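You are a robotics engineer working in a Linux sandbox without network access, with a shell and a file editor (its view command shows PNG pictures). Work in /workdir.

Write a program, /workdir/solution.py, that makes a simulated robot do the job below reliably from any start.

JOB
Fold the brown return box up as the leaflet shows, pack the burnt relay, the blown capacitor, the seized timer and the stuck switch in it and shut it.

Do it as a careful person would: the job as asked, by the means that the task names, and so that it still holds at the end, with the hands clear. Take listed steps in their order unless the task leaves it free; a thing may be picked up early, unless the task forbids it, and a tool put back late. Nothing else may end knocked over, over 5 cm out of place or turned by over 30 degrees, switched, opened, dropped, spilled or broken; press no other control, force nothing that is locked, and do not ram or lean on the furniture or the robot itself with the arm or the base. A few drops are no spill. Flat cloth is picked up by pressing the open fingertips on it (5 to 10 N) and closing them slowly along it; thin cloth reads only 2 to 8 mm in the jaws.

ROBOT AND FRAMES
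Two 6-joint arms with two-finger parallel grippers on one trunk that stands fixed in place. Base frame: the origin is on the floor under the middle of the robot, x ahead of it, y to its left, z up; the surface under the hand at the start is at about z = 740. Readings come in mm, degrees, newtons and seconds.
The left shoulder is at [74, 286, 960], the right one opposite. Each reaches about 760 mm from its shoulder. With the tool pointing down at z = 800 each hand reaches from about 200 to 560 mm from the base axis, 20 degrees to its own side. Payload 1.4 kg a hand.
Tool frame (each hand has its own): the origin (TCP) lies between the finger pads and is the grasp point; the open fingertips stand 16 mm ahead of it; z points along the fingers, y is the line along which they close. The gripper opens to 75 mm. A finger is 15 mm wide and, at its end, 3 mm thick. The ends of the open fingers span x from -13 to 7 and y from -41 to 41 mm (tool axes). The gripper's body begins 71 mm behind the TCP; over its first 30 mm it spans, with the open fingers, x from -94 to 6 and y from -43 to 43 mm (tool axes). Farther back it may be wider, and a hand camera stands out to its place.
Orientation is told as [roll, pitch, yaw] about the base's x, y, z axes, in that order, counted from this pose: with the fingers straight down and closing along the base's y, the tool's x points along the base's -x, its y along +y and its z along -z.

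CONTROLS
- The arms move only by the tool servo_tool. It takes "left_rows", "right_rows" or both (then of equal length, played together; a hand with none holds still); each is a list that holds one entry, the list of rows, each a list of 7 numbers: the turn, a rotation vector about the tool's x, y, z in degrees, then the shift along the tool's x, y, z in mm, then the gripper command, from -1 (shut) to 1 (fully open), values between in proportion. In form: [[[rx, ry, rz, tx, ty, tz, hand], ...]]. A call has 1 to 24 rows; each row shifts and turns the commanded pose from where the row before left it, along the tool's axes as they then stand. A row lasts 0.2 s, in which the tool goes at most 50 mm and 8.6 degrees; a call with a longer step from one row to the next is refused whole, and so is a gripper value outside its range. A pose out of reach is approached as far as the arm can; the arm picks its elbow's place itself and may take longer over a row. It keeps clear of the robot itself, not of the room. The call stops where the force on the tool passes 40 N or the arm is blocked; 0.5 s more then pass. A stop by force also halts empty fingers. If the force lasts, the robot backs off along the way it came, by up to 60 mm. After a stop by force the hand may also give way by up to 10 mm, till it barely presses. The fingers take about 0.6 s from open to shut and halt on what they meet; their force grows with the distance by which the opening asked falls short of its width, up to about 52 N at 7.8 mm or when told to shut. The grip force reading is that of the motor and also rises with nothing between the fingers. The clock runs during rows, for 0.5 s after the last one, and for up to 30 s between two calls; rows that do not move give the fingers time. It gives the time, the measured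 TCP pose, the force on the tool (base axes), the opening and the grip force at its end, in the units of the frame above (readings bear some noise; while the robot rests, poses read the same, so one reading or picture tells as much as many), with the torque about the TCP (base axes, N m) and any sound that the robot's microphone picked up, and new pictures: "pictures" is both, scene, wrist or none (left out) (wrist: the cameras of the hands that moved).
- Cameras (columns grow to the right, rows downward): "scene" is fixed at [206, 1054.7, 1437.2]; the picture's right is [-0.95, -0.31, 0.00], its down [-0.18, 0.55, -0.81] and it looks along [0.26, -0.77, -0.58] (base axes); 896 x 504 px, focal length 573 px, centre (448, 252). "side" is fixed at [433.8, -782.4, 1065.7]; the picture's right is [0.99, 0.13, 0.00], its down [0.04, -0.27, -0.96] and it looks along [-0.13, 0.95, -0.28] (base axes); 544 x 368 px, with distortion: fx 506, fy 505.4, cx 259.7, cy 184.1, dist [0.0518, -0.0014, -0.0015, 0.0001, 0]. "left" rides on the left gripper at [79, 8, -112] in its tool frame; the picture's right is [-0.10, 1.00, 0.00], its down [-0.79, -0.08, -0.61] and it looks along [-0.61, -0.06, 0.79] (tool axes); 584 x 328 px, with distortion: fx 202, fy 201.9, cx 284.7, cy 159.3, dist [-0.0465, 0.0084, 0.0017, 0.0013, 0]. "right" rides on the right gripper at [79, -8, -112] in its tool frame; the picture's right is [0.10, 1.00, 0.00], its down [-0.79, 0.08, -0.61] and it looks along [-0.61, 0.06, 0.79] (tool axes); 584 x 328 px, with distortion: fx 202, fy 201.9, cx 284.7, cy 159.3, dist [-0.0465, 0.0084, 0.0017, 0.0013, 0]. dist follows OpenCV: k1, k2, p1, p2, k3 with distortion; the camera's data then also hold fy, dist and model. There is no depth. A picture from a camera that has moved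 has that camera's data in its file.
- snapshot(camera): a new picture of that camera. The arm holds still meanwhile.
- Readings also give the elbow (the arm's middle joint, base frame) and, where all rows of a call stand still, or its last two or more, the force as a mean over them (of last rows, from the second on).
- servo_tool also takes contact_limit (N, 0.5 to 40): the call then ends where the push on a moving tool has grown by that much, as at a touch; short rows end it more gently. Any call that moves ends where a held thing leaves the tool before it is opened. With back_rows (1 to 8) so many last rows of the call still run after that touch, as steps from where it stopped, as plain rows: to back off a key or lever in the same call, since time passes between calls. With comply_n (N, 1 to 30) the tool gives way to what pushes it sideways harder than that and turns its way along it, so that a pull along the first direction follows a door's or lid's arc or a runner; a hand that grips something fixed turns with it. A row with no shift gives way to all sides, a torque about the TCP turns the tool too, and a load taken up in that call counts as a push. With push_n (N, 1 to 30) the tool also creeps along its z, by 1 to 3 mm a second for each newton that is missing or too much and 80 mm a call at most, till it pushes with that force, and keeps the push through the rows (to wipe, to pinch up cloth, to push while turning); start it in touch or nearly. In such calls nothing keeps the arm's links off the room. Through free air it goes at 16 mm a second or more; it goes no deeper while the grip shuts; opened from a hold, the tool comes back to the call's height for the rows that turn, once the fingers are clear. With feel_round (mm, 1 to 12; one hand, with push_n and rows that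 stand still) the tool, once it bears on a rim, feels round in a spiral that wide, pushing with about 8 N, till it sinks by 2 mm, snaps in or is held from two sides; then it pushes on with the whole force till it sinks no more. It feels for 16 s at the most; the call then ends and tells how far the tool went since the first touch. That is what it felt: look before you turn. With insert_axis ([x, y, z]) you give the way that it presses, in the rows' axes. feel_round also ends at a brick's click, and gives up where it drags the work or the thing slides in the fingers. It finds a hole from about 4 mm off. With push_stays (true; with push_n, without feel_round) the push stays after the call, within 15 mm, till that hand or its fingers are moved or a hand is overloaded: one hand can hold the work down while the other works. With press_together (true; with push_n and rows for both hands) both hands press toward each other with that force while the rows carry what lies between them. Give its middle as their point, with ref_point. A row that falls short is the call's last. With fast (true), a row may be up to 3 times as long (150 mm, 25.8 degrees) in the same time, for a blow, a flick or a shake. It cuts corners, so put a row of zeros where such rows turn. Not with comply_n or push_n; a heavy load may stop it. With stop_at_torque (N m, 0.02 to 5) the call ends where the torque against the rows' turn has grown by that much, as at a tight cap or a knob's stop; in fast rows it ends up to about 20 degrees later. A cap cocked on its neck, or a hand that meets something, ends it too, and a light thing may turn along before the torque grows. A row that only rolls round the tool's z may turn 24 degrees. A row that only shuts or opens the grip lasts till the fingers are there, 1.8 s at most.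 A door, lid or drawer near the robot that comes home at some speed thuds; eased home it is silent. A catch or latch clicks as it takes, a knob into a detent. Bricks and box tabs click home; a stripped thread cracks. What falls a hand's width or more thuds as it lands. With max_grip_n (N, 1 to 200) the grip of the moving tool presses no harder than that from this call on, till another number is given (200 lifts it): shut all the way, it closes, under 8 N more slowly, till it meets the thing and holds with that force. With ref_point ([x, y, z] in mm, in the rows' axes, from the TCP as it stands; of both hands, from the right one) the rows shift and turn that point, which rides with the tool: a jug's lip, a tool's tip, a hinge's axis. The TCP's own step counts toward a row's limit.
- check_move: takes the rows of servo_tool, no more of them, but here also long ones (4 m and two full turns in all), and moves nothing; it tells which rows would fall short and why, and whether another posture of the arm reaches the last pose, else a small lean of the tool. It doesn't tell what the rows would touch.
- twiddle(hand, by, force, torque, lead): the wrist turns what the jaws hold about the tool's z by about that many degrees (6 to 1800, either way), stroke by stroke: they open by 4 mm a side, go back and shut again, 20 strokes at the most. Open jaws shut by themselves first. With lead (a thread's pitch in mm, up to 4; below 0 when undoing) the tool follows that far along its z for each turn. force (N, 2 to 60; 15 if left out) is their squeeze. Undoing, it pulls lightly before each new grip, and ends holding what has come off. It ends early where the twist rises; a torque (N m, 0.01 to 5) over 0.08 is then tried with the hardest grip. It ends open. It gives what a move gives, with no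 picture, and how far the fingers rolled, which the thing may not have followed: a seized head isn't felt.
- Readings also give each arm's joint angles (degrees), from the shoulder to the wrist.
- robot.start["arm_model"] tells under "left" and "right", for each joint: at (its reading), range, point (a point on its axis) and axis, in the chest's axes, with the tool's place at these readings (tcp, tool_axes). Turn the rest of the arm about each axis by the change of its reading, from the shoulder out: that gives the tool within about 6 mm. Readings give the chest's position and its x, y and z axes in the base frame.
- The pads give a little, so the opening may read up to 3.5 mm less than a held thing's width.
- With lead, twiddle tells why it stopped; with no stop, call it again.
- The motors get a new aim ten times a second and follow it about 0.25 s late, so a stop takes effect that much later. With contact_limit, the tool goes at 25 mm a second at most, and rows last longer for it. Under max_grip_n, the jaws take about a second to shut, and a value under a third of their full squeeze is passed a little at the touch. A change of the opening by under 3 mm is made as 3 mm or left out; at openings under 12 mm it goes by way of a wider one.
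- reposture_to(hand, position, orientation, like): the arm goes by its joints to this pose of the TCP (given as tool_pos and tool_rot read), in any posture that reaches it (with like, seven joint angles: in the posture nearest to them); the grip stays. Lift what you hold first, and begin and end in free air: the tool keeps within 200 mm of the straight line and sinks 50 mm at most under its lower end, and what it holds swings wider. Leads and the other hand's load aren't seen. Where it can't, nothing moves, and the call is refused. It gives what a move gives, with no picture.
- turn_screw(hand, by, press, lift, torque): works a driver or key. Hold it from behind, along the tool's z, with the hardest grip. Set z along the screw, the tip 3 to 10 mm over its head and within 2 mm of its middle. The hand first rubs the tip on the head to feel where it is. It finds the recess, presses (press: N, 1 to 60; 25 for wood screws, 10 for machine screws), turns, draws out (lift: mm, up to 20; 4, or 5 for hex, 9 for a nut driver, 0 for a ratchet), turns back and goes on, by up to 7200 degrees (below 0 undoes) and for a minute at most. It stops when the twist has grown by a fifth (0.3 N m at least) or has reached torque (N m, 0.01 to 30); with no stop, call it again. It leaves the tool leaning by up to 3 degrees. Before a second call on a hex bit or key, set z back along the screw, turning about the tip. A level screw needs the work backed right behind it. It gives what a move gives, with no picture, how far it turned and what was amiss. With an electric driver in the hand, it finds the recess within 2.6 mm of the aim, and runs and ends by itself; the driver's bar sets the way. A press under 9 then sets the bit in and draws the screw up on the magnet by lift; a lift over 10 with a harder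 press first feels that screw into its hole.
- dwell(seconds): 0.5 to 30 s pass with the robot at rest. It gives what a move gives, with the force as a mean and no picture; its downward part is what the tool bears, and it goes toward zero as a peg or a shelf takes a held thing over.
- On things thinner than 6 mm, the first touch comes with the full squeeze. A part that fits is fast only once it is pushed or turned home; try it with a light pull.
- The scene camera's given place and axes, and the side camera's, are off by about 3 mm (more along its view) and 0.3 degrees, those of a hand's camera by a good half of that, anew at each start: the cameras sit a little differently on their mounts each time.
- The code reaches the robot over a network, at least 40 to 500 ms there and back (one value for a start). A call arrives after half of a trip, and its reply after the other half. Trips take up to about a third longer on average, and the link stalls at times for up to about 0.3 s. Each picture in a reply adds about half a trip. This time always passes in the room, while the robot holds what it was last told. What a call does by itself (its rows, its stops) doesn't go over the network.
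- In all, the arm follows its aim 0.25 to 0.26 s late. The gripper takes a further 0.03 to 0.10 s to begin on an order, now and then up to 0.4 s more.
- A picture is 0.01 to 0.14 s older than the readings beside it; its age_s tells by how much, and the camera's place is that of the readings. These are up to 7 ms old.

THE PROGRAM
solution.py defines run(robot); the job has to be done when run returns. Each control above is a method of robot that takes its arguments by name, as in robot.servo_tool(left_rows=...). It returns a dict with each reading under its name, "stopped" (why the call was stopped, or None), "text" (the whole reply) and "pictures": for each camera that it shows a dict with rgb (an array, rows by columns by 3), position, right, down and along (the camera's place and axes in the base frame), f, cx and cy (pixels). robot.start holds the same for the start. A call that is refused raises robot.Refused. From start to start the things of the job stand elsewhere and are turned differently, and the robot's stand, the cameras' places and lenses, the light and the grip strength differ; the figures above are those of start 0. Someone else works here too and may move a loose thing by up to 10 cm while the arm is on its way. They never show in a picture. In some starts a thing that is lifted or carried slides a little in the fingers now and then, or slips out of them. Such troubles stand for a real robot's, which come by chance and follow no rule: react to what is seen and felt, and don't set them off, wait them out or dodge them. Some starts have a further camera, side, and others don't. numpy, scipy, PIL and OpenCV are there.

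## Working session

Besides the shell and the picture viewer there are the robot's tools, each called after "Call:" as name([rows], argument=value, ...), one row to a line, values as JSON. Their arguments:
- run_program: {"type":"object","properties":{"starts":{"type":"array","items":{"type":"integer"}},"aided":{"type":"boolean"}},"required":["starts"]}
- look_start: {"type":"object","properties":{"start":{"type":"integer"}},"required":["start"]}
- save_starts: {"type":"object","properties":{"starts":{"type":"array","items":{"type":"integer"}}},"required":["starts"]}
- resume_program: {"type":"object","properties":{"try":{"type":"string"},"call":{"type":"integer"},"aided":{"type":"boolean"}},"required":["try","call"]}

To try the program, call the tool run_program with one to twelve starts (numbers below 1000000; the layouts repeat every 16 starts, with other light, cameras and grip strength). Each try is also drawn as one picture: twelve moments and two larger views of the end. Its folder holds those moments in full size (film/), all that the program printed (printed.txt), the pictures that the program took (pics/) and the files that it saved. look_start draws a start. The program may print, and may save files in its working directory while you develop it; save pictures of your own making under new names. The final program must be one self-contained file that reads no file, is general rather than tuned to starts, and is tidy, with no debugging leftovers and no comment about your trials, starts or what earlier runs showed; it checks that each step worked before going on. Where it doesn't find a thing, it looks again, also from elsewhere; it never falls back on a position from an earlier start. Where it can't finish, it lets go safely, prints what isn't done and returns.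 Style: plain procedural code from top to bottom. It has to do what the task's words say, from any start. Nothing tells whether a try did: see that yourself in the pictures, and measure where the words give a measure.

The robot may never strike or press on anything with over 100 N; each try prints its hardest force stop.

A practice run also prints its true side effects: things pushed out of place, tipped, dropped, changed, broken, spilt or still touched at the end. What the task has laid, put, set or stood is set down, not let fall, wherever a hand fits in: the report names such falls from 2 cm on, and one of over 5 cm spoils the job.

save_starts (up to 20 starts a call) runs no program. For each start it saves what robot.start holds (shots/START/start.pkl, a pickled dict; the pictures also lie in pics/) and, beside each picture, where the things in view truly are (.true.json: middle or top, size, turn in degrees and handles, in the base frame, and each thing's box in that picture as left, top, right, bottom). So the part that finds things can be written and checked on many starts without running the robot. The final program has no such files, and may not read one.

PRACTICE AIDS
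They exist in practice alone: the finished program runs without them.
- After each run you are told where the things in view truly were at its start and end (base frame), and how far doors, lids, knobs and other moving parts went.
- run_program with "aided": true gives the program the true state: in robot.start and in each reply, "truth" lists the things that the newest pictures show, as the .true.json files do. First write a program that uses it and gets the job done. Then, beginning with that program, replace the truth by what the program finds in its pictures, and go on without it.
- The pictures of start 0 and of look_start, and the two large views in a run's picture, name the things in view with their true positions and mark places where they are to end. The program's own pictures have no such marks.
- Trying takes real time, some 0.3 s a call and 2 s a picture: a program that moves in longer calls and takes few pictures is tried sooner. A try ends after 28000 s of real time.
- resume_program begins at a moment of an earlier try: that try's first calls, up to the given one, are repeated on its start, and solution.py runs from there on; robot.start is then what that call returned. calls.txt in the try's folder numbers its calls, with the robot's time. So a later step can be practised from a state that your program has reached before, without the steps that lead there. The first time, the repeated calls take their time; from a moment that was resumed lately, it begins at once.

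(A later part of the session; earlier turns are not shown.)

```bash
cd /workdir; cat p/b_see.py p/c_look.py
```

```text
# ---------------------------------------------------------------- the blank

def block(u0, u1, v0, v1):
    return [(u0, v0), (u1, v0), (u1, v1), (u0, v1)]


def list_panels():
    """Name, parent, a point of the crease, the way out from it and the outline, all as it lies flat."""
    panels = [('floor', None, (0, 0), (0, 1), block(-91.5, 91.5, -81.5, 81.5)),
              ('front wall', 'floor', (0, -81.7), (0, -1), block(-92.5, 92.5, -130.8, -81.7)),
              ('wall top', 'front wall', (0, -130.8), (0, -1), block(-88, 88, -137.4, -130.8)),
              ('inner wall', 'wall top', (0, -137.4), (0, -1), block(-86.5, 86.5, -183.5, -137.4)),
              ('back wall', 'floor', (0, 81.5), (0, 1), block(-90, 90, 81.5, 130.4)),
              ('lid', 'back wall', (0, 130.4), (0, 1), block(-86.7, 86.7, 130.4, 283.7)),
              ('flap', 'lid', (0, 283.7), (0, 1), [(-82, 283.7), (82, 283.7), (70, 324), (-70, 324)])]
    for side, s in SIGN.items():
        for name, parent, (u, v), (du, dv), outline in (
                ('side', 'floor', (91.5, 0), (1, 0), block(91.5, 140.5, -78.3, 78.3)),
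                ('front ear', side + ' side', (0, -78.3), (0, -1), [(95.5, -137), (129, -137), (138.5, -119),
                                                                    (138.5, -78.3), (95.5, -78.3)]),
                ('back ear', side + ' side', (0, 78.3), (0, 1), [(94.5, 78.3), (139, 78.3), (139, 115),
                                                                 (128, 134), (94.5, 134)]),
                ('wing', 'lid', (86.7, 0), (1, 0), [(86.7, 136), (104, 145), (118, 161), (128.5, 182),
                                                    (128.5, 260), (86.7, 276)])):
            panels.append((side + ' ' + name, parent, (s * u, v), (s * du, dv),
                           [(s * a, b) for a, b in outline[::s]]))
    return panels


def list_edges():
    """Points along all outlines with their panel and direction, and each outline as half planes."""
    owner, points, along, fences = [], [], [], np.zeros((len(PANELS), 8, 3))
    for k, panel in enumerate(PANELS):
        corners = np.c_[panel[4], np.zeros(len(panel[4]))]
        for j, (a, b) in enumerate(zip(corners, np.roll(corners, -1, 0))):
            n = max(1, round(np.linalg.norm(b - a) / 7))
            out = np.cross(unit(b - a), UP)
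            fences[k, j] = out[0], out[1], -out @ a
            owner += [k] * n
            points += [a + (b - a) * (i + 0.5) / n for i in range(n)]
            along += [unit(b - a)] * n
    return np.array(owner), np.array(points), np.array(along), fences


def line_of(name):
    """A panel and all that it hangs on."""
    return [] if name is None else [name] + line_of(PANELS[NAMES.index(name)][1])


PANELS = list_panels()
NAMES = [panel[0] for panel in PANELS]
OWNER, EDGE, EDGE_WAY, FENCES = list_edges()
HANGS_ON = np.array([[other in line_of(name) for other in NAMES] for name in NAMES])
CREASE = np.array([(*panel[2], 0) for panel in PANELS], float)
AXIS = np.cross([(*panel[3], 0) for panel in PANELS], UP)
FOLDS = 6       # a fit's figures: x, y, z of the box, the camera's turn, the box's heading, the folds


def panel_frames(fit, pivot):
    """Turn and shift that take each panel from the flat blank to where a camera sees it."""
    turns = Rotation.from_rotvec(AXIS * np.radians(fit[FOLDS:])[:, None]).as_matrix()
    error = Rotation.from_rotvec(np.radians(fit[3:6])).as_matrix()
    R, t = [error @ turn(UP, fit[FOLDS] - 90)], [pivot + error @ (fit[:3] + 1.5 * UP - pivot)]
    for k in range(1, len(PANELS)):
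        j = NAMES.index(PANELS[k][1])
        R.append(R[j] @ turns[k])
        t.append(t[j] + R[j] @ (CREASE[k] - turns[k] @ CREASE[k]))
    return np.array(R), np.array(t)


def first_hits(R, t, eye, rays):
    """The nearest panel on each ray (-1 for none) and how far off it is."""
    start = np.einsum('kji,kj->ki', R, eye - t)
    local = np.einsum('kji,nj->kni', R, rays)
    far = -start[:, None, 2] / (local[..., 2] + 1e-9)
    points = start[:, None] + far[..., None] * local
    points[..., 2] = 1
    far[((points @ FENCES.transpose(0, 2, 1)).max(2) > 0.4) | (far < 0)] = 1e6
    return np.where(far.min(0) < 1e6, far.argmin(0), -1), far.min(0)


# ---------------------------------------------------------------- pictures

def project(view, points):
    """Column and row of points; far outside the picture for those that the camera cannot see."""
    d = np.asarray(points, float) - view.position
    z = d @ view.along
    x, y = d @ view.right / np.maximum(z, 1), d @ view.down / np.maximum(z, 1)
    r2 = np.minimum(x * x + y * y, 6)
    k1, k2, p1, p2, k3 = view.dist
    g = 1 + r2 * (k1 + r2 * (k2 + r2 * k3))
    x, y = x * g + 2 * p1 * x * y + p2 * (r2 + 2 * x * x), y * g + p1 * (r2 + 2 * y * y) + 2 * p2 * x * y
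    pixels = np.stack([view.f * x + view.cx - 0.5, view.fy * y + view.cy - 0.5], -1)
    return np.where((z > 1)[..., None], np.clip(pixels, -9000, 9000), -9000).astype(np.float32)


def sample(view, image, points):
    """The image's values at a grid of points; 0 outside it."""
    return cv2.remap(image, project(view, points), None, cv2.INTER_LINEAR)


def robot_hulls(hand, margin):
    """Convex clouds of points that cover a hand and its arm."""
    p, R = read_pose(hand)
    _, _, at, _ = arm_pose(hand, joints(hand))
    half = opening(hand) / 2
    hulls = [[(x, s * (half + y), z) for x, z, thick in ((7, 17, 3), (-7, 17, 3), (9, -72, 26), (-82, -72, 26))
              for y in (0, thick)] for s in (-1, 1)]
    hulls.append([(x, y, z) for x in (-96, 4) for y in (-52, 52) for z in (-65, -101)])
    hulls = [p + np.array(hull, float) @ R.T for hull in hulls]
    balls = unit([(x, y, z) for x in (-1, 0, 1) for y in (-1, 0, 1) for z in (-1, 0, 1) if x or y or z])
    hulls = [(hull[:, None] + margin * balls).reshape(-1, 3) for hull in hulls]
    if margin > 3:
        neck, eye = p + R @ [-44, 0, -115], p + R @ [85, 0, -122]
        for a, b, radius in ((neck, at[4], 42), (neck, eye, 16), (eye, eye, 26), (at[3], at[3], 55),
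                             (at[3], at[2], 45), (at[2], at[1], 50), (at[1], at[0], 60)):
            hulls.append(np.vstack([a + (radius + margin) * balls, b + (radius + margin) * balls]))
    return hulls


def table_grid(x0, x1, y0, y1, step, height=0):
    x, y = np.meshgrid(np.arange(x0, x1, step), np.arange(y0, y1, step), indexing='ij')
    return np.stack([x, y, np.full(x.shape, TABLE + height)], -1)


def make_view(camera, picture):
    """A picture with its camera's data, and maps of what is free of the robot and what is card."""
    view = SimpleNamespace(camera=camera, **{'fy': picture['f'], 'dist': np.zeros(5), **picture})
    view.pivot = tip(camera) if camera in HANDS else np.array(view.position, float)
    view.free = np.ones(view.rgb.shape[:2], np.float32)
    for hand in HANDS:
        for hull in robot_hulls(hand, 2 if hand == camera else 8):
            hull = hull[(hull - view.position) @ view.along > 25]
            if len(hull) > 2:
                cv2.fillConvexPoly(view.free, cv2.convexHull(project(view, hull).astype(np.int32)), 0)
    rgb = cv2.GaussianBlur(view.rgb.astype(np.float32), (0, 0), 0.7)
    grid = table_grid(300, 720, -450, 300, 6)
    seen = sample(view, rgb, grid)[sample(view, view.free, grid) > 0.99]
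    seen = seen if len(seen) > 200 else rgb.reshape(-1, 3)
    warmth = (seen[:, 0] - seen[:, 2]) / (seen[:, 0] + seen[:, 2] + 12)
    grey = seen[warmth < max(0.1, np.percentile(warmth, 10))]
    white = np.median(grey[grey.sum(1) >= np.median(grey.sum(1))], 0)
    view.colour = rgb / white
    red, blue = view.colour[..., 0], view.colour[..., 2]
    view.card = np.clip(((red - blue) / (red + blue + 0.08) - 0.03) / 0.12, 0, 1)
    view.light = np.log(view.colour.mean(2) + 0.08)
    return view


def take_view(camera):
    return make_view(camera, S.robot.snapshot(camera=camera)['pictures'][camera])


# ---------------------------------------------------------------- fitting the box to a picture

def visible_edges(view, fit):
    """The outline points that a view should show. Their normals are a pixel long and point off the card."""
    R, t = panel_frames(fit, view.pivot)
    points = np.einsum('nij,nj->ni', R[OWNER], EDGE) + t[OWNER]
    keep = np.flatnonzero(sample(view, view.free, points[None])[0] > 0.99)
    far = np.linalg.norm(points[keep] - view.position, axis=1)
    keep = keep[first_hits(R, t, view.position, unit(points[keep] - view.position))[1] > far - 6]
    points, owner = points[keep], OWNER[keep]
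    rays = unit(points - view.position)
    pixel = ((points - view.position) @ view.along / view.f)[:, None]
    along = np.einsum('nij,nj->ni', R[owner], EDGE_WAY[keep])
    normal = unit(np.cross(along, rays) + 1e-9)
    a, b = (first_hits(R, t, view.position, unit(points + s * normal * (2.5 * pixel + 2) - view.position))[0]
            for s in (-1, 1))
    faces = [R[k, :, 2] * np.sign((R[k, :, 2] * rays).sum(1))[:, None] for k in (a, b)]
    rim = (a < 0) != (b < 0)
    ridge = (a >= 0) & (b >= 0) & ((faces[0] * faces[1]).sum(1) < 0.75)
    normal[a < 0] *= -1
    points = points + normal * (1.5 * rim * np.abs((R[owner, :, 2] * normal).sum(1)))[:, None]
    use = rim | ridge
    return SimpleNamespace(points=points[use], normal=(normal * pixel)[use], along=(along * pixel)[use],
                           owner=owner[use], rim=rim[use], R=R, t=t)


def edge_strength(view, edges, reach):
    """How much each place along each normal, up to reach pixels either way, looks like its edge."""
    steps = np.arange(-reach - 2, reach + 3)[:, None]
    line = edges.points[:, None] + steps * edges.normal[:, None]
    maps = np.dstack([view.card, view.light, view.free])
    card, light, free = np.moveaxis(
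        sum(sample(view, maps, line + s * edges.along[:, None]) for s in (-1.5, 0, 1.5)) / 3, 2, 0)
    rim = (card[:, :-4] + card[:, 1:-3] - card[:, 3:-1] - card[:, 4:]) / 2
    ridge = np.tanh(3.5 * np.abs(light[:, 1:-3] - light[:, 3:-1])) * np.minimum(card[:, :-4], card[:, 4:])
    strength = np.where(edges.rim[:, None], np.maximum(rim, 0), 0.8 * ridge)
    return strength * (np.minimum(free[:, :-4], free[:, 4:]) > 0.99)


def edge_slopes(view, fit, edges):
    """By how many pixels each edge point moves along its normal for each of the fit's figures."""
    normal = edges.normal / (edges.normal ** 2).sum(1)[:, None]
    axes = np.einsum('kij,kj->ki', edges.R, np.vstack([UP, AXIS[1:]]))
    pivots = np.einsum('kij,kj->ki', edges.R, CREASE) + edges.t
    folds = (np.cross(edges.points[:, None] - pivots, normal[:, None]) * axes).sum(2) * HANGS_ON[edges.owner]
    return np.hstack([normal, np.radians(np.cross(edges.points - view.pivot, normal)), np.radians(folds)])


def refine(view, start, guess, doubt, narrowing=(1, 0.7, 0.45, 0.3, 0.2, 0.1, 0.05, 0.02)):
    """Moves a fit from start till the model's edges lie on the picture's, held back by guess and doubt."""
    fit = start
    for k in narrowing:
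        edges = visible_edges(view, fit)
        if len(edges.rim) < 8:
            break
        J = edge_slopes(view, fit, edges)
        width = np.clip(1.3 * k * np.linalg.norm(J * doubt, axis=1), 1.5, 16)
        reach = int(2 * width.max()) + 1
        steps = np.arange(-reach, reach + 1)
        strength = edge_strength(view, edges, reach)
        liked = strength * np.exp(-0.5 * (steps / width[:, None]) ** 2)
        near = strength ** 3 * (np.abs(steps - steps[liked.argmax(1)][:, None]) <= 2)
        offset = near @ steps / (near.sum(1) + 1e-9)
        trust = np.clip(2 * near.max(1) ** (1 / 3) - 0.4, 0, 1) * (liked.max(1) > 0.05)
        trust *= np.where(edges.rim, 1, 0.5) / (2 + width ** 2 / 4)
        change = np.zeros(len(fit))
        for scale in (1.5, 0.8, 0.5):
            weight = trust / (1 + ((offset - J @ change) / (scale * width + 0.4)) ** 2) ** 2
            A = J.T @ (weight[:, None] * J) + np.diag(doubt ** -2.0)
            change = np.linalg.solve(A, J.T @ (weight * offset) + (guess - fit) / doubt ** 2)
        fit = fit + change
    return fit


def support(view, fit):
    """How well a picture bears a fit out: in all, as a length of rim, and as a share of the rim that can show.

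    Beyond the bare table the ground may be as brown as the card."""
    edges = visible_edges(view, fit)
    if edges.rim.sum() < 8:
        return 0, 0, 0
    good = np.clip(edge_strength(view, edges, 1).max(1) / 0.5, 0, 1)
    rays = edges.points - view.position
    gaps = np.linalg.norm(np.cross(rays[:, None], unit(rays)), axis=2)
    weight = 1 / np.maximum(1 - gaps / 7, 0).sum(1)
    x, y, _ = (view.position + rays * (TABLE - view.position[2]) / np.minimum(rays[:, 2:], -1)).T
    off_table = (x < 305) | (x > 760) | (y < -380) | (x > 470) & (y > 280)
    merged = off_table & (sample(view, view.card, (edges.points + 3 * edges.normal)[None])[0] > 0.5)
    rim = weight * edges.rim * np.where(merged, good + 0.01, 1)
    return weight @ np.where(edges.rim, good - 0.4, 0.6 * (good - 0.15)), rim @ good, rim @ good / rim.sum()


def merit(view, fit):
    return support(view, fit)[0]


def believable(view, fit):
    _, length, share = support(view, fit)
    return length > 12 and share > 0.65


def search(view, fit, spin, far):
    """Fits, within spin and far of the one given, whose shadows on the table cover most card and least else."""
    cell, half = 5, 76
    x, y = fit[:2] - far - cell * half
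    size = 2 * (far + cell * half) + 1
    evidence = sample(view, (2 * view.card - 1) * view.free, table_grid(x, x + size, y, y + size, cell))
    found = []
    for change in np.arange(-spin, spin + 1, 5):
        trial = fit.copy()
        trial[FOLDS] += change
        shape = np.zeros((2 * half + 1, 2 * half + 1), np.uint8)
        for panel, R, t in zip(PANELS, *panel_frames(trial, view.pivot)):
            rays = np.array(panel[4], float) @ R[:, :2].T + t - view.position
            shadow = view.position + rays * ((TABLE - view.position[2]) / np.minimum(rays[:, 2:], -20))
            cv2.fillConvexPoly(shape, np.round((shadow - fit[:3])[:, 1::-1] / cell + half).astype(np.int32), 1)
        pattern = 2.0 * shape - cv2.dilate(shape, np.ones((9, 9)))
        _, score, _, (j, i) = cv2.minMaxLoc(cv2.matchTemplate(evidence, pattern.astype(np.float32), cv2.TM_CCORR))
        trial[:2] += np.array([i, j]) * cell - far
        found.append((score, trial))
    return [trial for _, trial in sorted(found, key=lambda item: -item[0])[:5]]


def fit_view(view, shift=8, spin=1.5, unsure=()):
    """The best fit of the box near where it is believed to be; unsure gives folds with their ranges."""
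    guess = S.fit.copy()
    guess[2:6] = TABLE + S.offset[view.camera][2], 0, 0, S.twist.get(view.camera, 0)
    tilt = (2, 3, 3, 2) if view.camera in HANDS else (1, 0.01, 0.01, 0.01)
    doubt = np.r_[shift, shift, tilt, spin, np.where(S.creased[1:], 3, 0.3)]
    loose = doubt.copy()
    ranges = [(FOLDS + NAMES.index(name), low, high) for name, low, high in unsure]
    for k, low, high in ranges:
        loose[k] = min(8, (high - low) / 4)

    def worth(fit):
        return merit(view, fit) - 0.5 * (((fit - guess) / doubt)[:FOLDS + 1] ** 2).sum() - 0.04 * np.abs(fit - guess).sum()

    def folded(fit, k, a):
        return np.r_[fit[:k], a, fit[k + 1:]]

    starts = [guess] + [folded(guess, k, a) for k, low, high in ranges[:1] for a in np.arange(low + 8, high, 20)]
    fit = max([refine(view, start, start, loose) for start in starts], key=worth)
    if support(view, fit)[2] < 0.88:
        starts = [guess + np.pad(1.5 * shift * way(a)[:2], (0, len(guess) - 2)) for a in range(45, 360, 90)]
        fit = max([fit] + [refine(view, start, guess, loose) for start in starts], key=worth)
    for k, low, high in ranges:
        fit = max([folded(fit, k, a) for a in (fit[k], *np.arange(low, high + 1, 4))], key=worth)
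        guess[k], doubt[k] = fit[k], 5
    return refine(view, fit, guess, doubt, (0.2, 0.1, 0.05)) if unsure else fit


def believe(fit):
    S.fit, S.origin, S.heading = fit, fit[:3], fit[FOLDS]
    S.U, S.V = way(S.heading - 90), way(S.heading)


def go_by(camera):
    """Shifts the believed place of the box to where a camera has it: each camera and its hand are a little off."""
    believe(np.r_[S.fit[:2] + S.offset[camera][:2] - S.offset[S.camera][:2], TABLE + S.offset[camera][2], S.fit[3:]])
    S.camera = camera


def adopt(fit, unsure):
    """Believes a fit's place of the box and, of its folds, those that were in doubt."""
    told = [name in [other for other, _, _ in unsure] for name in NAMES[1:]]
    believe(np.r_[fit[:FOLDS + 1], np.where(told, fit[FOLDS + 1:], S.fit[FOLDS + 1:])])


def locate(view, spin=30, far=130):
    """Looks for the box farther afield in one view, if need be with the last folds otherwise. Tells whether it is there."""
    go_by(view.camera)
    before = S.fit
    trials = search(view, np.r_[S.fit[:3], 0, 0, 0, S.fit[FOLDS:]], spin, far)
    for unsure in ([], [(name, -60 * ('ear' in name), 112) for name in S.changed])[:1 + bool(S.changed)]:
        fits = []
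        for S.fit in trials:
            fits.append(fit_view(view, 10, 4, unsure))
        fit = max(fits, key=lambda f: merit(view, f))
        if believable(view, fit):
            adopt(fit, unsure)
            return True
    believe(before)
    return False


def look(camera, shift=8, spin=1.5, unsure=()):
    """Takes a picture and finds the box as that camera has it; a box far from its place stops the step."""
    view = take_view(camera)
    share = (0.5 if camera in S.compared else 1) * (camera != S.camera)
    shift = shift if camera in S.compared else 16
    go_by(camera)
    before = S.fit
    fit = fit_view(view, shift, spin, unsure)
    if not believable(view, fit):
        if not locate(take_view('scene')):
            raise Trouble('the box was lost from sight')
        go_by(camera)
        fit = fit_view(view, 14, 2, unsure)
    if believable(view, fit):
        adopt(fit, unsure)
    elif unsure or apart(S.origin, [before[:3]]) > 30:
        raise Trouble('the box is not as it should be')
    else:
        believe(before)
    if apart(S.origin, [before[:3]]) > 25 + 2 * shift:
        raise Trouble('the box has been moved')
    S.offset[camera] += (S.origin - before[:3]) * [share, share, 0]
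    S.twist[camera] += 0.5 * (S.fit[5] - S.twist[camera])
    S.compared.add(camera)
    return view


def find_again():
    """Looks for the box from above with each camera in turn."""
    for hand in HANDS:
        unpin(hand)
        rest(hand)
    spin = 40 if fold('back wall') > 20 else 90 if S.creased.any() else 180
    if locate(take_view('scene'), spin, 200):
        return
    for k, hand in product(range(3), HANDS[::-1]):
        go(hand, *lookout(hand, k), clear=200)
        if locate(take_view(hand), spin, 200):
            return
        rest(hand)
    raise Trouble('the box is not to be seen')


def lookout(hand, k=0):
    """A place, axes and opening from which a hand's camera sees much of the table."""
    x, y, lean = ((300, 150, 15), (410, 130, -5), (310, 340, 5))[k]
    return np.array([x, -y * SIGN[hand], TABLE + 210]), upright(0, lean, (-1, 0, 0)), 75


def at(u, v, z=0):
    return S.origin + u * S.U + v * S.V + z * UP


def in_box(point):
    return np.array([S.U, S.V, UP]) @ (point - S.origin)


def fold(name):
    return S.fit[FOLDS + NAMES.index(name)]


def expect(name, angle):
    S.fit[FOLDS + NAMES.index(name)] = angle
    S.creased[NAMES.index(name)] = True
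    S.changed = [other for other in NAMES if other == name or other in S.changed]


def on_panel(name, u, v, lift=0, folds=()):
    """Where a point of the flat blank is now, or would be with some folds at other angles."""
    fit = np.r_[S.fit[:3], 0, 0, 0, S.fit[FOLDS:]]
    for other, angle in dict(folds).items():
        fit[FOLDS + NAMES.index(other)] = angle
    R, t = panel_frames(fit, S.origin)
    return R[NAMES.index(name)] @ [u, v, lift] + t[NAMES.index(name)]


# ---------------------------------------------------------------- finding the parts

PARTS = {'burnt relay': (40, 32, (5, 8)),       # length, width, and the middle as told from the red label
         'blown capacitor': (47, 33, (0, 7)),
         'seized timer': (54, 44, (11, 11)),
         'stuck switch': (42, 26, (0, 0))}
PART_TOP = 20.5


def righted(view, error):
    """The view with its camera turned back by the error found for it."""
    T = Rotation.from_rotvec(np.radians(error)).as_matrix().T
    return SimpleNamespace(**{**vars(view), 'position': view.pivot + T @ (view.position - view.pivot),
                              'right': T @ view.right, 'down': T @ view.down, 'along': T @ view.along})


def redness(colour):
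    red, green, blue = np.moveaxis(colour, -1, 0)
    return (red - green - np.maximum(green - blue, 0)) / (red + green + 0.15)


def red_marks(view, x0, x1, y0, y1, height=PART_TOP):
    """Middle, direction, length and breadth of each red patch at the height of a part's top."""
    grid = table_grid(x0, x1, y0, y1, 1, height)
    red = cv2.GaussianBlur(sample(view, redness(view.colour) * view.free, grid), (0, 0), 1.5)
    cores = red > np.maximum(0.055, 0.5 * cv2.dilate(red, np.ones((25, 25))))
    count, labels, stats, _ = cv2.connectedComponentsWithStats(cores.astype(np.uint8))
    marks = []
    for k in range(1, count):
        if 45 < stats[k, 4] < 750:
            points = grid[labels == k]
            spreads, axes = np.linalg.eigh(np.cov(points[:, :2].T))
            marks.append((points.mean(0), heading(axes[:, 1]), *np.sqrt(12 * np.abs(spreads[::-1]))))
    return marks


def patch(view, image, middle, yaw, xs, ys):
    x, y = np.meshgrid(xs, ys, indexing='ij')
    return sample(view, image, middle + x[..., None] * way(yaw) + y[..., None] * way(yaw + 90))


def outline_merit(view, middle, yaw, length, width):
    """How well a top of that size, lying there, is marked out by edges and free of them inside."""
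    logs = np.log(patch(view, view.colour, middle, yaw, np.arange(-34, 35), np.arange(-34, 35)) + 0.08)
    a, b, total = round(length / 2), round(width / 2), 0
    for image, a, b in ((logs, a, b), (logs.transpose(1, 0, 2), b, a)):
        steps = np.tanh(5 * np.abs(image[3:] - image[:-3]).max(2))[:, 37 - b:32 + b]
        lines = np.percentile(steps, 30, axis=1)
        total += lines[31 - a:35 - a].max() + lines[31 + a:35 + a].max() - lines[37 - a:29 + a].mean()
    return total / 4


def parts_near(view, place, far=130, height=PART_TOP):
    """The parts that a close view shows round a place: name, middle and direction of each."""
    parts = []
    for label, yaw, length, breadth in red_marks(view, place[0] - far, place[0] + far,
                                                 place[1] - far, place[1] + far, height):
        if not (17 < length < 38 and length > 1.5 * breadth):
            continue
        red, _, blue = np.median(patch(view, view.colour, label, yaw, np.arange(-16, 17), [-9, 9]), (0, 1))
        options = []
        for name, (long, wide, (dx, dy)) in PARTS.items():
            for a in yaw + np.array([0, -5, 5, 180, 175, 185]):
                middle = label + dx * way(a) + dy * way(a + 90)
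                dot = redness(patch(view, view.colour, label, a, np.arange(23, 28), np.arange(18, 23))).mean() > 0.1
                sign = {'seized timer': 2 * dot - 1, 'stuck switch': 2 * (blue - red > 0.15 * (blue + red)) - 1}
                options.append((outline_merit(view, middle, a, long, wide) + 0.6 * sign.get(name, 0), name, middle, a))
        score, name, middle, a = max(options, key=lambda option: option[0])
        if score > 0.25:
            parts.append(SimpleNamespace(name=name, place=middle * [1, 1, 0] + TABLE * UP, yaw=a, size=PARTS[name][:2]))
    if height == PART_TOP and apart(place, [part.place for part in parts]) > 35:
        parts += lumps_near(view, place, parts)
    return sorted(parts, key=lambda part: apart(place, [part.place]))


def lumps_near(view, place, parts):
    """Other things of a part's size, found by their sharp edges: after a fall a part may hide its label."""
    plain = view.free * (view.card < 0.7)
    for part in parts:
        corners = [part.place + turn(UP, part.yaw) @ (np.array([part.size[0] / 2 + 3, part.size[1] / 2 + 3, PART_TOP]) * corner)
                   for corner in product((-1, 1), (-1, 1), (0, 1))]
        cv2.fillConvexPoly(plain, cv2.convexHull(project(view, corners).astype(np.int32)), 0)
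    grid = table_grid(max(place[0] - 110, 225), place[0] + 120, max(place[1] - 110, -375), place[1] + 120, 1, 13)
    light = sample(view, view.light, grid)
    (dx, dy), soft = (np.gradient(cv2.GaussianBlur(light, (0, 0), blur)) for blur in (1.2, 4))
    edges = (np.hypot(dx, dy) - 1.2 * np.hypot(*soft) > 0.018) & (cv2.erode(sample(view, plain, grid), np.ones((7, 7))) > 0.99)
    count, labels = cv2.connectedComponents(cv2.dilate(edges.astype(np.uint8), np.ones((11, 11))))
    lumps = []
    for own in (edges & (labels == k) for k in range(1, count)):
        yaw = np.angle(((dx + 1j * dy)[own] ** 4).sum(), deg=True) / 4
        axes = np.array([way(yaw), way(yaw + 90)])
        low, high = np.percentile(grid[own] @ axes.T, [1, 99], axis=0)
        middle, size = (low + high) / 2 @ axes + TABLE * UP, high - low
        if own.sum() > 280 and 20 < min(size) and max(size) < 85 and apart(middle, [part.place for part in parts]) > 38:
            lumps.append(SimpleNamespace(name='fallen part', place=middle, yaw=yaw + 90 * (size[1] > size[0]), size=(54, 47)))
    return lumps


def spot_parts(views, right_end):
    """Rough places of the parts in distant views."""
    spots = []
    for view in views:
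        for middle, _, length, _ in red_marks(view, 130, 780, right_end, 240):
            ring = patch(view, view.colour, middle, 0, [-45, 0, 45], [-45, 0, 45]).reshape(-1, 3)
            plain = (np.ptp(ring, axis=1) < 0.2 * ring.max(1)) & (ring.min(1) > 0.2)
            if length < 40 and plain.sum() >= 3 and on_free_ground(middle):
                spots.append((np.linalg.norm(middle - view.position) / view.f, middle - PART_TOP * UP))
    places = []
    for _, place in sorted(spots, key=lambda spot: spot[0]):
        if all(np.linalg.norm(place - other) > 42 for other in places):
            places.append(place)
    return places


def upright_view(view):
    """A hand camera's view, set right by the box if that is in it."""
    fit = fit_view(view, 14, 0.5)
    return righted(view, fit[3:6]) if believable(view, fit) else view


def on_free_ground(points):
    """Whether points keep out of the far left of the table, where the leaflet stands, or within the blank's first place."""
    return (points[..., None, :2] <= S.bounds).all(-1).any(-1)
```

```bash
cd /workdir; cat p/z_debug.py build.py; cat lg; ls runs | tail -15; ls runs/064_start187 | head -50
```

```text
# ================================================================ DEVELOPMENT ONLY
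import sys, time, pickle, base64, zlib, traceback
np.set_printoptions(precision=1, suppress=True, linewidth=250)
D = SimpleNamespace(t0=time.time(), file=open('log.txt', 'a'), T={}, looks=0, step='', n=0)
SHORT = {'right front ear': 'RFe', 'left front ear': 'LFe', 'right back ear': 'RBe', 'left back ear': 'LBe', 'right side': 'RS',
         'left side': 'LS', 'front wall': 'FW', 'wall top': 'WT', 'inner wall': 'IW', 'back wall': 'BW', 'lid': 'LID',
         'left lid wing': 'LW', 'right lid wing': 'RW', 'lid flap': 'FL', 'left wing': 'LW', 'right wing': 'RW', 'flap': 'FL'}
def log(*a):
    print(*a, file=D.file, flush=True)
def truth_line(r):
    T = {t['name'].replace('brown return box ', ''): t for t in r.get('truth') or []}
    D.T.update(T)
    s = ' '.join('%s=%.0f' % (SHORT[k], t['now']) for k, t in T.items() if k in SHORT and abs(t['now']) > 1.5)
    b = T.get('brown return box')
    return s + (' box(%.0f,%.0f,%.0f,%.0f t%s)' % (*b['centre'], b['yaw'] + 90, b['tilt']) if b else '')
def iv(v):
    return '(' + ','.join('%.0f' % x for x in v) + ')'
class Pictures(dict):
    def __missing__(s, k):
        return None
_make_view = make_view
def make_view(camera, picture):
    return picture and _make_view(camera, picture)
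class Proxy:
    def __init__(s, robot):
        s.r, s.start, s.Refused = robot, robot.start, robot.Refused
    def __getattr__(s, name):
        def call(**a):
            names = [f.name for f in traceback.extract_stack()[:-1]]
            names = [n for n in names[names.index('run_debug') + 1:] if n not in ('play', 'move', 'carry_out', 'look_debug', 'run_plain', '<listcomp>')]
            if name == 'servo_tool' and any(n in names[-1:] for n in PICS):
                a['pictures'] = 'wrist'
            r = getattr(s.r, name)(**a)
            D.n += 1
            old, S.reply = S.reply, r
            if name == 'servo_tool':
                M = np.array([S.U, S.V, UP])
                hands = [h for h in HANDS if h + '_rows' in a]
                hands += [OTHER[hands[0]]] * (names[-2:] == ['fold_on_lid', 'pin'])
                extra = [l[:230] for l in r['text'].split('\n') if not l.startswith(('left_', 'right_', 'time_s', 'chest', 'left joints', 'right joints', 'stops so far', 'picture'))]
                log(D.n, '%.0f/%.0f' % (time.time() - D.t0, r['time_s']), '>'.join(names[-2:]), 'r%d' % len(a[hands[0] + '_rows'][0]),
                    *['%s%s e%s F%s o%.0f' % (h[0].upper(), iv(in_box(tip(h))), iv(-M @ lag(h)), iv(M @ force(h)), opening(h)) for h in hands],
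                    truth_line(r) if 'pictures' in a else '', *(['\n      !!', extra] if extra else []))
            elif name == 'snapshot':
                log(D.n, '   ', '>'.join(names[-3:-1]), a['camera'], 'TRUE', truth_line(r))
                D.shot = r
                pickle.dump((a['camera'], {**old, **r}, state()), open('shot%03d.pkl' % D.n, 'wb'))
            S.reply = old
            return r
        return call
def state():
    return pickle.loads(pickle.dumps({k: v for k, v in vars(S).items() if k not in ('robot', 'reply', 'room_at', 'first_views')}))
def fit_line():
    return ' '.join('%s=%.0f' % (SHORT[n], fold(n)) for n in NAMES[1:] if abs(fold(n)) > 1.5) + ' box(%.0f,%.0f,%.0f,%.0f) err%s off%s' % (*S.origin, S.heading, iv(S.fit[3:6]), iv(S.offset[S.camera]))
_look, _locate, _carry_out, _parts_near, _spot_parts, _plan_push = look, locate, carry_out, parts_near, spot_parts, plan_push
def look_debug(camera, shift=8, spin=1.5, unsure=()):
    t = time.process_time()
    try:
        view = _look(camera, shift, spin, unsure)
        _, n, good = support(view, S.fit)
        log('        FIT', fit_line(), 'good %.2f of %d' % (good, n), [shift, spin, list(unsure)] if unsure else '', 'cpu %.1f' % (time.process_time() - t))
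        return view
    except Trouble:
        log('        FIT failed', fit_line(), [shift, spin, list(unsure)])
        raise
look = look_debug
def locate(view, *a):
    found = _locate(view, *a)
    log('        LOCATE', view.camera, found, fit_line())
    return found
def true_parts():
    return ' '.join('%s%s' % (k.split()[1][:3], iv([*t['centre'], t['yaw'], t['tilt']])) for k, t in D.T.items() if k in PARTS)
def parts_near(*a):
    parts = _parts_near(*a)
    log('        PARTS', *['%s%s' % (p.name.split()[1][:3], iv([*p.place[:2], p.yaw])) for p in parts], '| TRUE', true_parts())
    return parts
def spot_parts(*a):
    spots = _spot_parts(*a)
    log('        SPOTS', *[iv(p[:2]) for p in spots], '| TRUE', true_parts())
    return spots
def plan_push(*a):
    t = time.process_time()
    push = _plan_push(*a)
    log('        PUSH', push, '->', pushed(box_pose(), push), 'cpu %.1f' % (time.process_time() - t))
    return push
def carry_out(what, *a):
    k = [s[0] for s in ALL_STEPS].index(what)
    n = D.n
    log('=====', k, what, 'after call', n)
    pickle.dump(state(), open('state%02d.pkl' % k, 'wb'))
    t = S.reply['time_s']
    done = _carry_out(what, *a)
    D.step += '%d:%s/%.0fs%s ' % (k, n, S.reply['time_s'] - t, '' if done else ' FAILED')
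    return done
_print = print
def print(*a, **k):
    _print(*(a if 'file' in k else [str(x)[:110] if str(x).startswith('Not done') else x for x in a]), **k)
    if 'file' not in k:
        log('#####', *a)
ALL_STEPS = list(STEPS)
run_plain, _begin = run, begin
def begin(robot):
    _begin(robot)
    truth_line(robot.start)
    D.n = D.spec[2]
    if D.spec[3]:
        vars(S).update(pickle.loads(zlib.decompress(base64.b64decode(D.spec[3]))))
        S.room_at = lambda place: True
        S.board = vars(S).get('board', np.array([[475, 285, 740.0]]))
        S.changed, S.margin = [], 10
def run_debug(robot):
    D.spec = min(SPECS, key=lambda spec: abs(spec[0] - robot.start['time_s']))
    STEPS[:] = ALL_STEPS[D.spec[1]:LAST + 1]
    if D.spec[3]:
        robot.start['pictures'] = Pictures()
    try:
        run_plain(Proxy(robot))
    except Exception:
        print(traceback.format_exc()[-900:])
    print(D.step, 'real %.0f' % (time.time() - D.t0))
run = run_debug
"""build.py final | [TRY:STEP[:CALL[:STATE]] ...] [last=N] [pics=a,b] [tries=N] [extra=f] [out=f]"""
import sys, base64, zlib, re, glob
src=''.join(open(f'/workdir/p/{f}.py').read() for f in ('a_arm','b_see','c_look','d_parts','e_fold'))
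args=[a for a in sys.argv[1:] if '=' not in a]; opts=dict(a.split('=') for a in sys.argv[1:] if '=' in a)
if args[:1]!=['final']:
    specs=[(0,0,0,'')]
    for a in args:
        d,first,*rest=a.split(':'); first=int(first); d=sorted(glob.glob(f'/workdir/runs/{d}*'))[0]
        k=int(rest[1]) if len(rest)>1 else first
        call=int(rest[0]) if rest and rest[0] else int(re.search(r'===== %d .* after call (\d+)'%k,open(d+'/log.txt').read())[1])
        t=float(re.search(r'^%d (\S+) s'%call,open(d+'/calls.txt').read(),re.M)[1])
        specs.append((t,first,call,base64.b64encode(zlib.compress(open(f'{d}/state{k:02d}.pkl','rb').read())).decode()))
        print('resume',d.split('/')[-1],'call',call,'t',t)
    src+=open('/workdir/p/z_debug.py').read()+f"LAST, PICS, SPECS = {opts.get('last',99)}, {opts['pics'].split(',') if 'pics' in opts else []}, {specs!r}\n"
    src+=f"ATTEMPTS = {opts.get('tries',2)}\n"
    if 'extra' in opts: src+=open(opts['extra']).read()
open(opts.get('out','/workdir/solution.py'),'w').write(src); compile(src,'solution.py','exec'); print(len(src.split('\n')),'lines')
#!/usr/bin/env python3
"""lg TRY FROM TO [all|brief]: compact log"""
import sys,re,glob
d=sorted(glob.glob(f'/workdir/runs/{sys.argv[1]}*'))[0]; lo,hi=(int(sys.argv[2]),int(sys.argv[3])) if len(sys.argv)>3 else (0,9999); mode=sys.argv[-1]
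head=''; ch={}
L=open(d+'/log.txt').read().split('\n'); n=0; last={}; true={}
def angles(l): return {k:int(v) for k,v in re.findall(r'\b([A-Z]{2,3}e?)=(-?\d+)',l)}
for i,l in enumerate(L):
    m=re.match(r'(\d+) ',l)
    if m: n=int(m[1])
    flagged=i+1<len(L) and '!!' in L[i+1]
    show=lo<=n<=hi
    if ' TRUE' in l and m:
        true=angles(l); ch={k:v for k,v in true.items() if abs(v-last.get(k,0))>2}; last.update(ch); box=re.search(r'box\S+ t\S+',l); box=box[0] if box else ''
        head=f"{n} {l.split(' TRUE')[0].split()[-1][0]}: "+' '.join(f'{k}={v}' for k,v in ch.items())+' '+box.replace(' t0','')
        continue
    if not show: continue
    if 'FIT' in l or 'LOCATE' in l:
        f=angles(l); uns=re.findall(r"\('([a-z ]+)'",l)
        bad={k:v for k,v in f.items() if (k in true and abs(v-true[k])>4) or (uns and k in ch)}
        b=re.search(r'box\S+',l)[0]; g=re.search(r'good (\S+)',l)
        if mode!='brief' or uns or not g or float(g[1])<0.8: print(head,'|',' '.join(l.split()[:3]) if 'LOCATE' in l else 'failed' if 'failed' in l else '',' '.join(f'{k}={v}' for k,v in bad.items()),b,g[1] if g else '')
        continue
    if m and ' r' in l:
        name=l.split()[2].split('>')[-1]
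        if not flagged and mode!='all' and (mode=='brief' or name in ('go','unpin','go_both','release')): continue
        l=f"{n} {name} "+' '.join(l.split()[4:])
        l=l.replace('-0,','0,').replace('-0)','0)').replace(' o0','')
    elif l.strip().startswith(('PARTS','SPOTS','PUSH')) and mode=='brief': continue
    print(re.sub(r'\(the readings are from.*|; the commanded.*| cpu [\d.]+|approached as far as the arm can','',l.strip())[:200])
061_start104
062_start104
063_start104
064_start176
064_start177
064_start179
064_start180
064_start181
064_start183
064_start184
064_start185
064_start187
064_start189
064_start190
064_start191
calls.txt
film
film.png
log.txt
pics
printed.txt
shot003.pkl
shot005.pkl
shot013.pkl
shot015.pkl
shot024.pkl
shot026.pkl
shot034.pkl
shot036.pkl
shot038.pkl
shot040.pkl
shot048.pkl
shot050.pkl
shot057.pkl
shot060.pkl
shot064.pkl
shot068.pkl
shot072.pkl
shot075.pkl
shot079.pkl
shot082.pkl
shot086.pkl
shot088.pkl
shot090.pkl
shot102.pkl
shot106.pkl
shot108.pkl
shot115.pkl
shot117.pkl
shot119.pkl
shot131.pkl
shot133.pkl
shot135.pkl
shot145.pkl
shot147.pkl
shot149.pkl
shot161.pkl
shot163.pkl
shot165.pkl
shot175.pkl
shot177.pkl
shot179.pkl
shot184.pkl
shot189.pkl
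shot192.pkl
```

```bash
cd /workdir; ./lg 064_start187 432 460 all; echo; ./lg 064_start191 452 480 all; echo; ./lg 064_start181 556 585 all; ls runs/064_start187/pics | tail -8; ls runs/064_start187/film
```

```text
432 r:  box(388,-173,741,88) |  LBe=80 RBe=80 box(387,-178,736,88) 0.90
PARTS cap(422,-153,173) swi(348,-205,178) tim(348,-150,361) rel(428,-211,178) | TRUE rel(431,-208,753,178,0) cap(426,-149,753,177,0) tim(348,-146,754,-4,0) swi(353,-201,753,-2,0)
===== 17 shut the lid after call 432
433 go_both L(1,354,65) e(1,4,5) F(1,0,0) o74 R(-2,-141,72) e(-2,-1,-3) F(-3,1,0) o27
434 r:  box(388,-173,741,88) |   box(380,-173,734,88) 0.93
435 l:  box(388,-173,741,88) |   box(388,-166,740,88) 0.92
436 move_both L(-3,258,54) e(-3,4,1) F(-2,0,1) o74 R(-7,-95,23) e(-1,-2,-3) F(3,-2,-2)
437 move_both L(4,69,46) e(6,23,-6) F(-1,8,3) o74 R(-8,-97,23) e(-1,-11,-6) F(-2,-4,0)
438 move_both L(5,71,46) e(4,0,7) F(1,1,3) o74 R(-7,-144,117) e(-2,-1,-3) F(0,0,-1) o30
439 r: BW=91 LBe=93 RBe=93 LID=56 box(391,-183,741,86) |  BW=90 LID=58 LBe=80 RBe=80 box(381,-181,736,88) 0.87
440 tuck_flap R(2,-66,141) e(0,-3,2) F(0,0,0) o30
441 move_both L(10,86,48) e(1,7,-3) F(0,1,0) o74 R(0,-65,91) e(2,-9,2) F(-3,-1,1) o30
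442 move_both L(12,80,52) e(2,9,-4) F(2,1,1) o74 R(0,-51,87) e(2,-8,-2) F(0,-3,0) o30
443 move_both L(8,79,46) e(1,3,0) F(-1,0,0) o74 R(-2,-53,65) e(1,-2,5) F(-3,-1,3) o30
444 move_both L(9,84,43) e(8,-12,19) F(-2,0,2) o75 R(-3,-100,127) e(-3,-2,-4) F(0,-1,-1) o30
445 go R(-1,-68,97) e(-1,-1,0) F(1,-1,-2) o22
446 shut_lid R(2,-68,58) e(4,0,22) F(-1,-2,12) o22
447 shut_lid L(8,135,96) e(-2,0,-5) F(3,-2,-1) o74
448 shut_lid R(-2,-87,144) e(-2,0,-3) F(0,-1,-1) o75
449 go L(-189,602,204) e(0,-1,10) F(0,-1,-1) o44
450 r:  box(390,-153,741,85) |  LID=92 FL=88 box(379,-164,736,86) 0.61
451 go R(-145,-268,194) e(1,-1,-1) F(3,-2,1) o59
##### The box is folded, packed and shut.
##### 0:0/0s 1:0/174s 2:86/31s 3:102/21s 4:115/49s 5:145/49s 6:175/32s 7:190/32s 8:205/31s 9:220/33s 10:235/95s 11:284/15s 12:294/46s 13:322/46s 14:347/42s 15:370/21s 16:380/88s 17:432/43s  real 2930


452 r:  box(390,-174,741,90) |  BW=39 box(389,-174,738,89) 0.78
PARTS cap(422,-201,0) tim(426,-143,182) swi(348,-200,180) cap(350,-143,360) | TRUE rel(427,-201,753,0,0) cap(350,-145,753,0,0) tim(430,-142,754,179,0) swi(354,-201,753,0,0)
===== 17 shut the lid after call 452
453 go_both L(-4,355,67) e(-4,5,7) F(0,1,1) o74 R(2,-141,73) e(2,-1,-2) F(-3,2,0) o46
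454 r:  box(390,-174,741,90) |   box(391,-176,739,89) 0.92
455 l:  box(390,-174,741,90) |   box(383,-169,735,88) 0.94
456 move_both L(-5,259,56) e(-5,6,3) F(1,1,0) o74 R(7,-94,29) e(0,-1,-5) F(1,-1,-1)
457 move_both L(-1,64,49) e(1,18,-3) F(-2,6,3) o74 R(9,-97,30) e(3,-12,-7) F(0,-3,-2)
458 move_both L(0,64,49) e(4,-2,7) F(1,0,3) o74 R(8,-144,124) e(1,-2,-4) F(2,-2,0) o30
459 r: BW=90 LBe=90 RBe=90 LID=61 box(393,-182,741,89) |  BW=90 LID=61 LBe=84 RBe=84 box(393,-185,740,89) 0.85
460 tuck_flap R(2,-68,131) e(3,-2,1) F(0,0,0) o30
461 move_both L(-11,79,42) e(-1,8,-4) F(1,0,0) o74 R(2,-63,89) e(4,-8,0) F(2,-2,1) o30
462 move_both L(-11,73,45) e(-1,9,-7) F(0,0,0) o74 R(1,-50,86) e(4,-8,-2) F(0,-1,1) o30
463 move_both L(-14,72,41) e(-2,3,-1) F(-1,0,0) o74 R(1,-52,65) e(4,-2,5) F(-1,-2,3) o30
464 move_both L(-14,78,34) e(4,-12,16) F(0,-1,2) o75 R(0,-99,126) e(0,-2,-5) F(1,0,0) o30
465 go R(2,-68,94) e(2,-1,-3) F(3,1,0) o24
466 shut_lid R(2,-70,49) e(8,-2,15) F(1,-1,6) o21
467 shut_lid L(-18,127,87) e(-5,1,-8) F(0,0,-1) o74
468 shut_lid R(1,-87,142) e(1,0,-5) F(0,0,-1) o75
469 go L(-195,609,202) e(-7,-1,11) F(2,1,1) o54
470 r: LID=53 box(392,-154,741,88) |  LID=83 FL=88 box(389,-165,737,88) 0.71
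471 go R(-161,-261,190) e(4,0,-3) F(0,-1,2) o63
##### The box is folded, packed and shut.
##### 0:0/0s 1:0/231s 2:104/32s 3:120/20s 4:131/28s 5:149/51s 6:179/34s 7:194/33s 8:209/33s 9:224/32s 10:239/106s 11:290/14s 12:299/77s 13:344/48s 14:369/43s 15:391/21s 16:401/94s 17:452/43s  real 319


556 r:  box(406,-177,741,87) |  WT=90 IW=90 LBe=78 box(408,-170,739,88) 0.72
PARTS swi(425,-198,95) cap(365,-193,354) rel(363,-136,173) rel(417,-238,350) tim(484,-142,-168) | TRUE rel(360,-145,753,173,0) cap(362,-202,753,-7,0) tim(476,-155,772,179,62) swi(421,-203,753,94,0)
===== 17 shut the lid after call 556
557 go_both L(1,352,62) e(1,2,2) F(1,1,1) o75 R(-1,-140,73) e(-1,0,-2) F(0,0,0) o42
558 r:  box(406,-177,741,87) |  WT=90 IW=90 box(404,-184,734,87) 0.89
559 l:  box(406,-177,741,87) |  WT=90 IW=90 box(408,-179,741,87) 0.89
560 move_both L(-1,255,56) e(-1,2,3) F(-3,1,0) o75 R(-2,-95,20) e(0,-3,-3) F(3,-1,-1)
561 move_both L(2,56,54) e(5,10,4) F(-3,5,2) o75 R(-3,-95,21) e(1,-10,-5) F(-1,-4,0)
562 move_both L(3,55,55) e(4,-2,10) F(-2,3,2) o75 R(-3,-145,114) e(-1,-3,-4) F(0,0,-1) o30
563 r: BW=90 LID=72 LBe=90 RBe=90 box(410,-187,741,86) |  WT=90 BW=90 LID=73 FL=57 LBe=78 RBe=80 box(405,-193,737,87) 0.90
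564 tuck_flap R(1,-75,93) e(0,-2,-1) F(1,0,1) o30
565 move_both L(4,66,61) e(3,6,3) F(-1,2,1) o75 R(0,-63,87) e(2,-8,-1) F(-1,-2,0) o30
566 move_both L(4,61,62) e(3,9,-1) F(-1,3,0) o75 R(0,-56,85) e(3,-11,-3) F(2,-3,-1) o30
567 move_both L(4,62,59) e(6,4,7) F(-2,3,0) o75 R(1,-56,75) e(4,-5,16) F(-1,-2,8) o30
568 move_both L(4,65,56) e(11,-13,29) F(0,0,4) o75 R(-1,-99,126) e(-1,-1,-5) F(2,-1,-1) o30
569 go R(1,-68,95) e(1,-1,-2) F(4,0,0) o21
570 shut_lid R(1,-77,49) e(6,-9,15) F(-1,-2,6) o21
571 shut_lid L(3,114,113) e(-1,-1,-2) F(2,0,0) o75
572 shut_lid R(-2,-87,143) e(-2,0,-4) F(1,-1,0) o75
573 go L(-218,613,193) e(3,2,0) F(2,1,1) o55
574 r:  box(411,-165,741,85) |  WT=90 IW=90 FL=88 box(407,-177,736,86) 0.53
575 go R(-172,-259,193) e(2,-2,0) F(0,1,0) o63
##### The box is folded, packed and shut.
##### 0:0/0s 1:0/291s 2:134/32s 3:150/22s 4:163/75s 5:211/48s 6:240/33s 7:255/32s 8:270/32s 9:285/33s 10:300/104s 11:350/15s 12:359/77s 13:404/79s 14:448/43s 15:470/21s 16:480/129s 17:556/43s  real 36

485_right.json
485_right.png
486_left.json
486_left.png
491_right.json
491_right.png
502_right.json
502_right.png
00_0s.png
01_39s.png
02_74s.png
03_109s.png
04_142s.png
05_184s.png
06_289s.png
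07_404s.png
08_532s.png
09_624s.png
10_733s.png
11_853s.png
```

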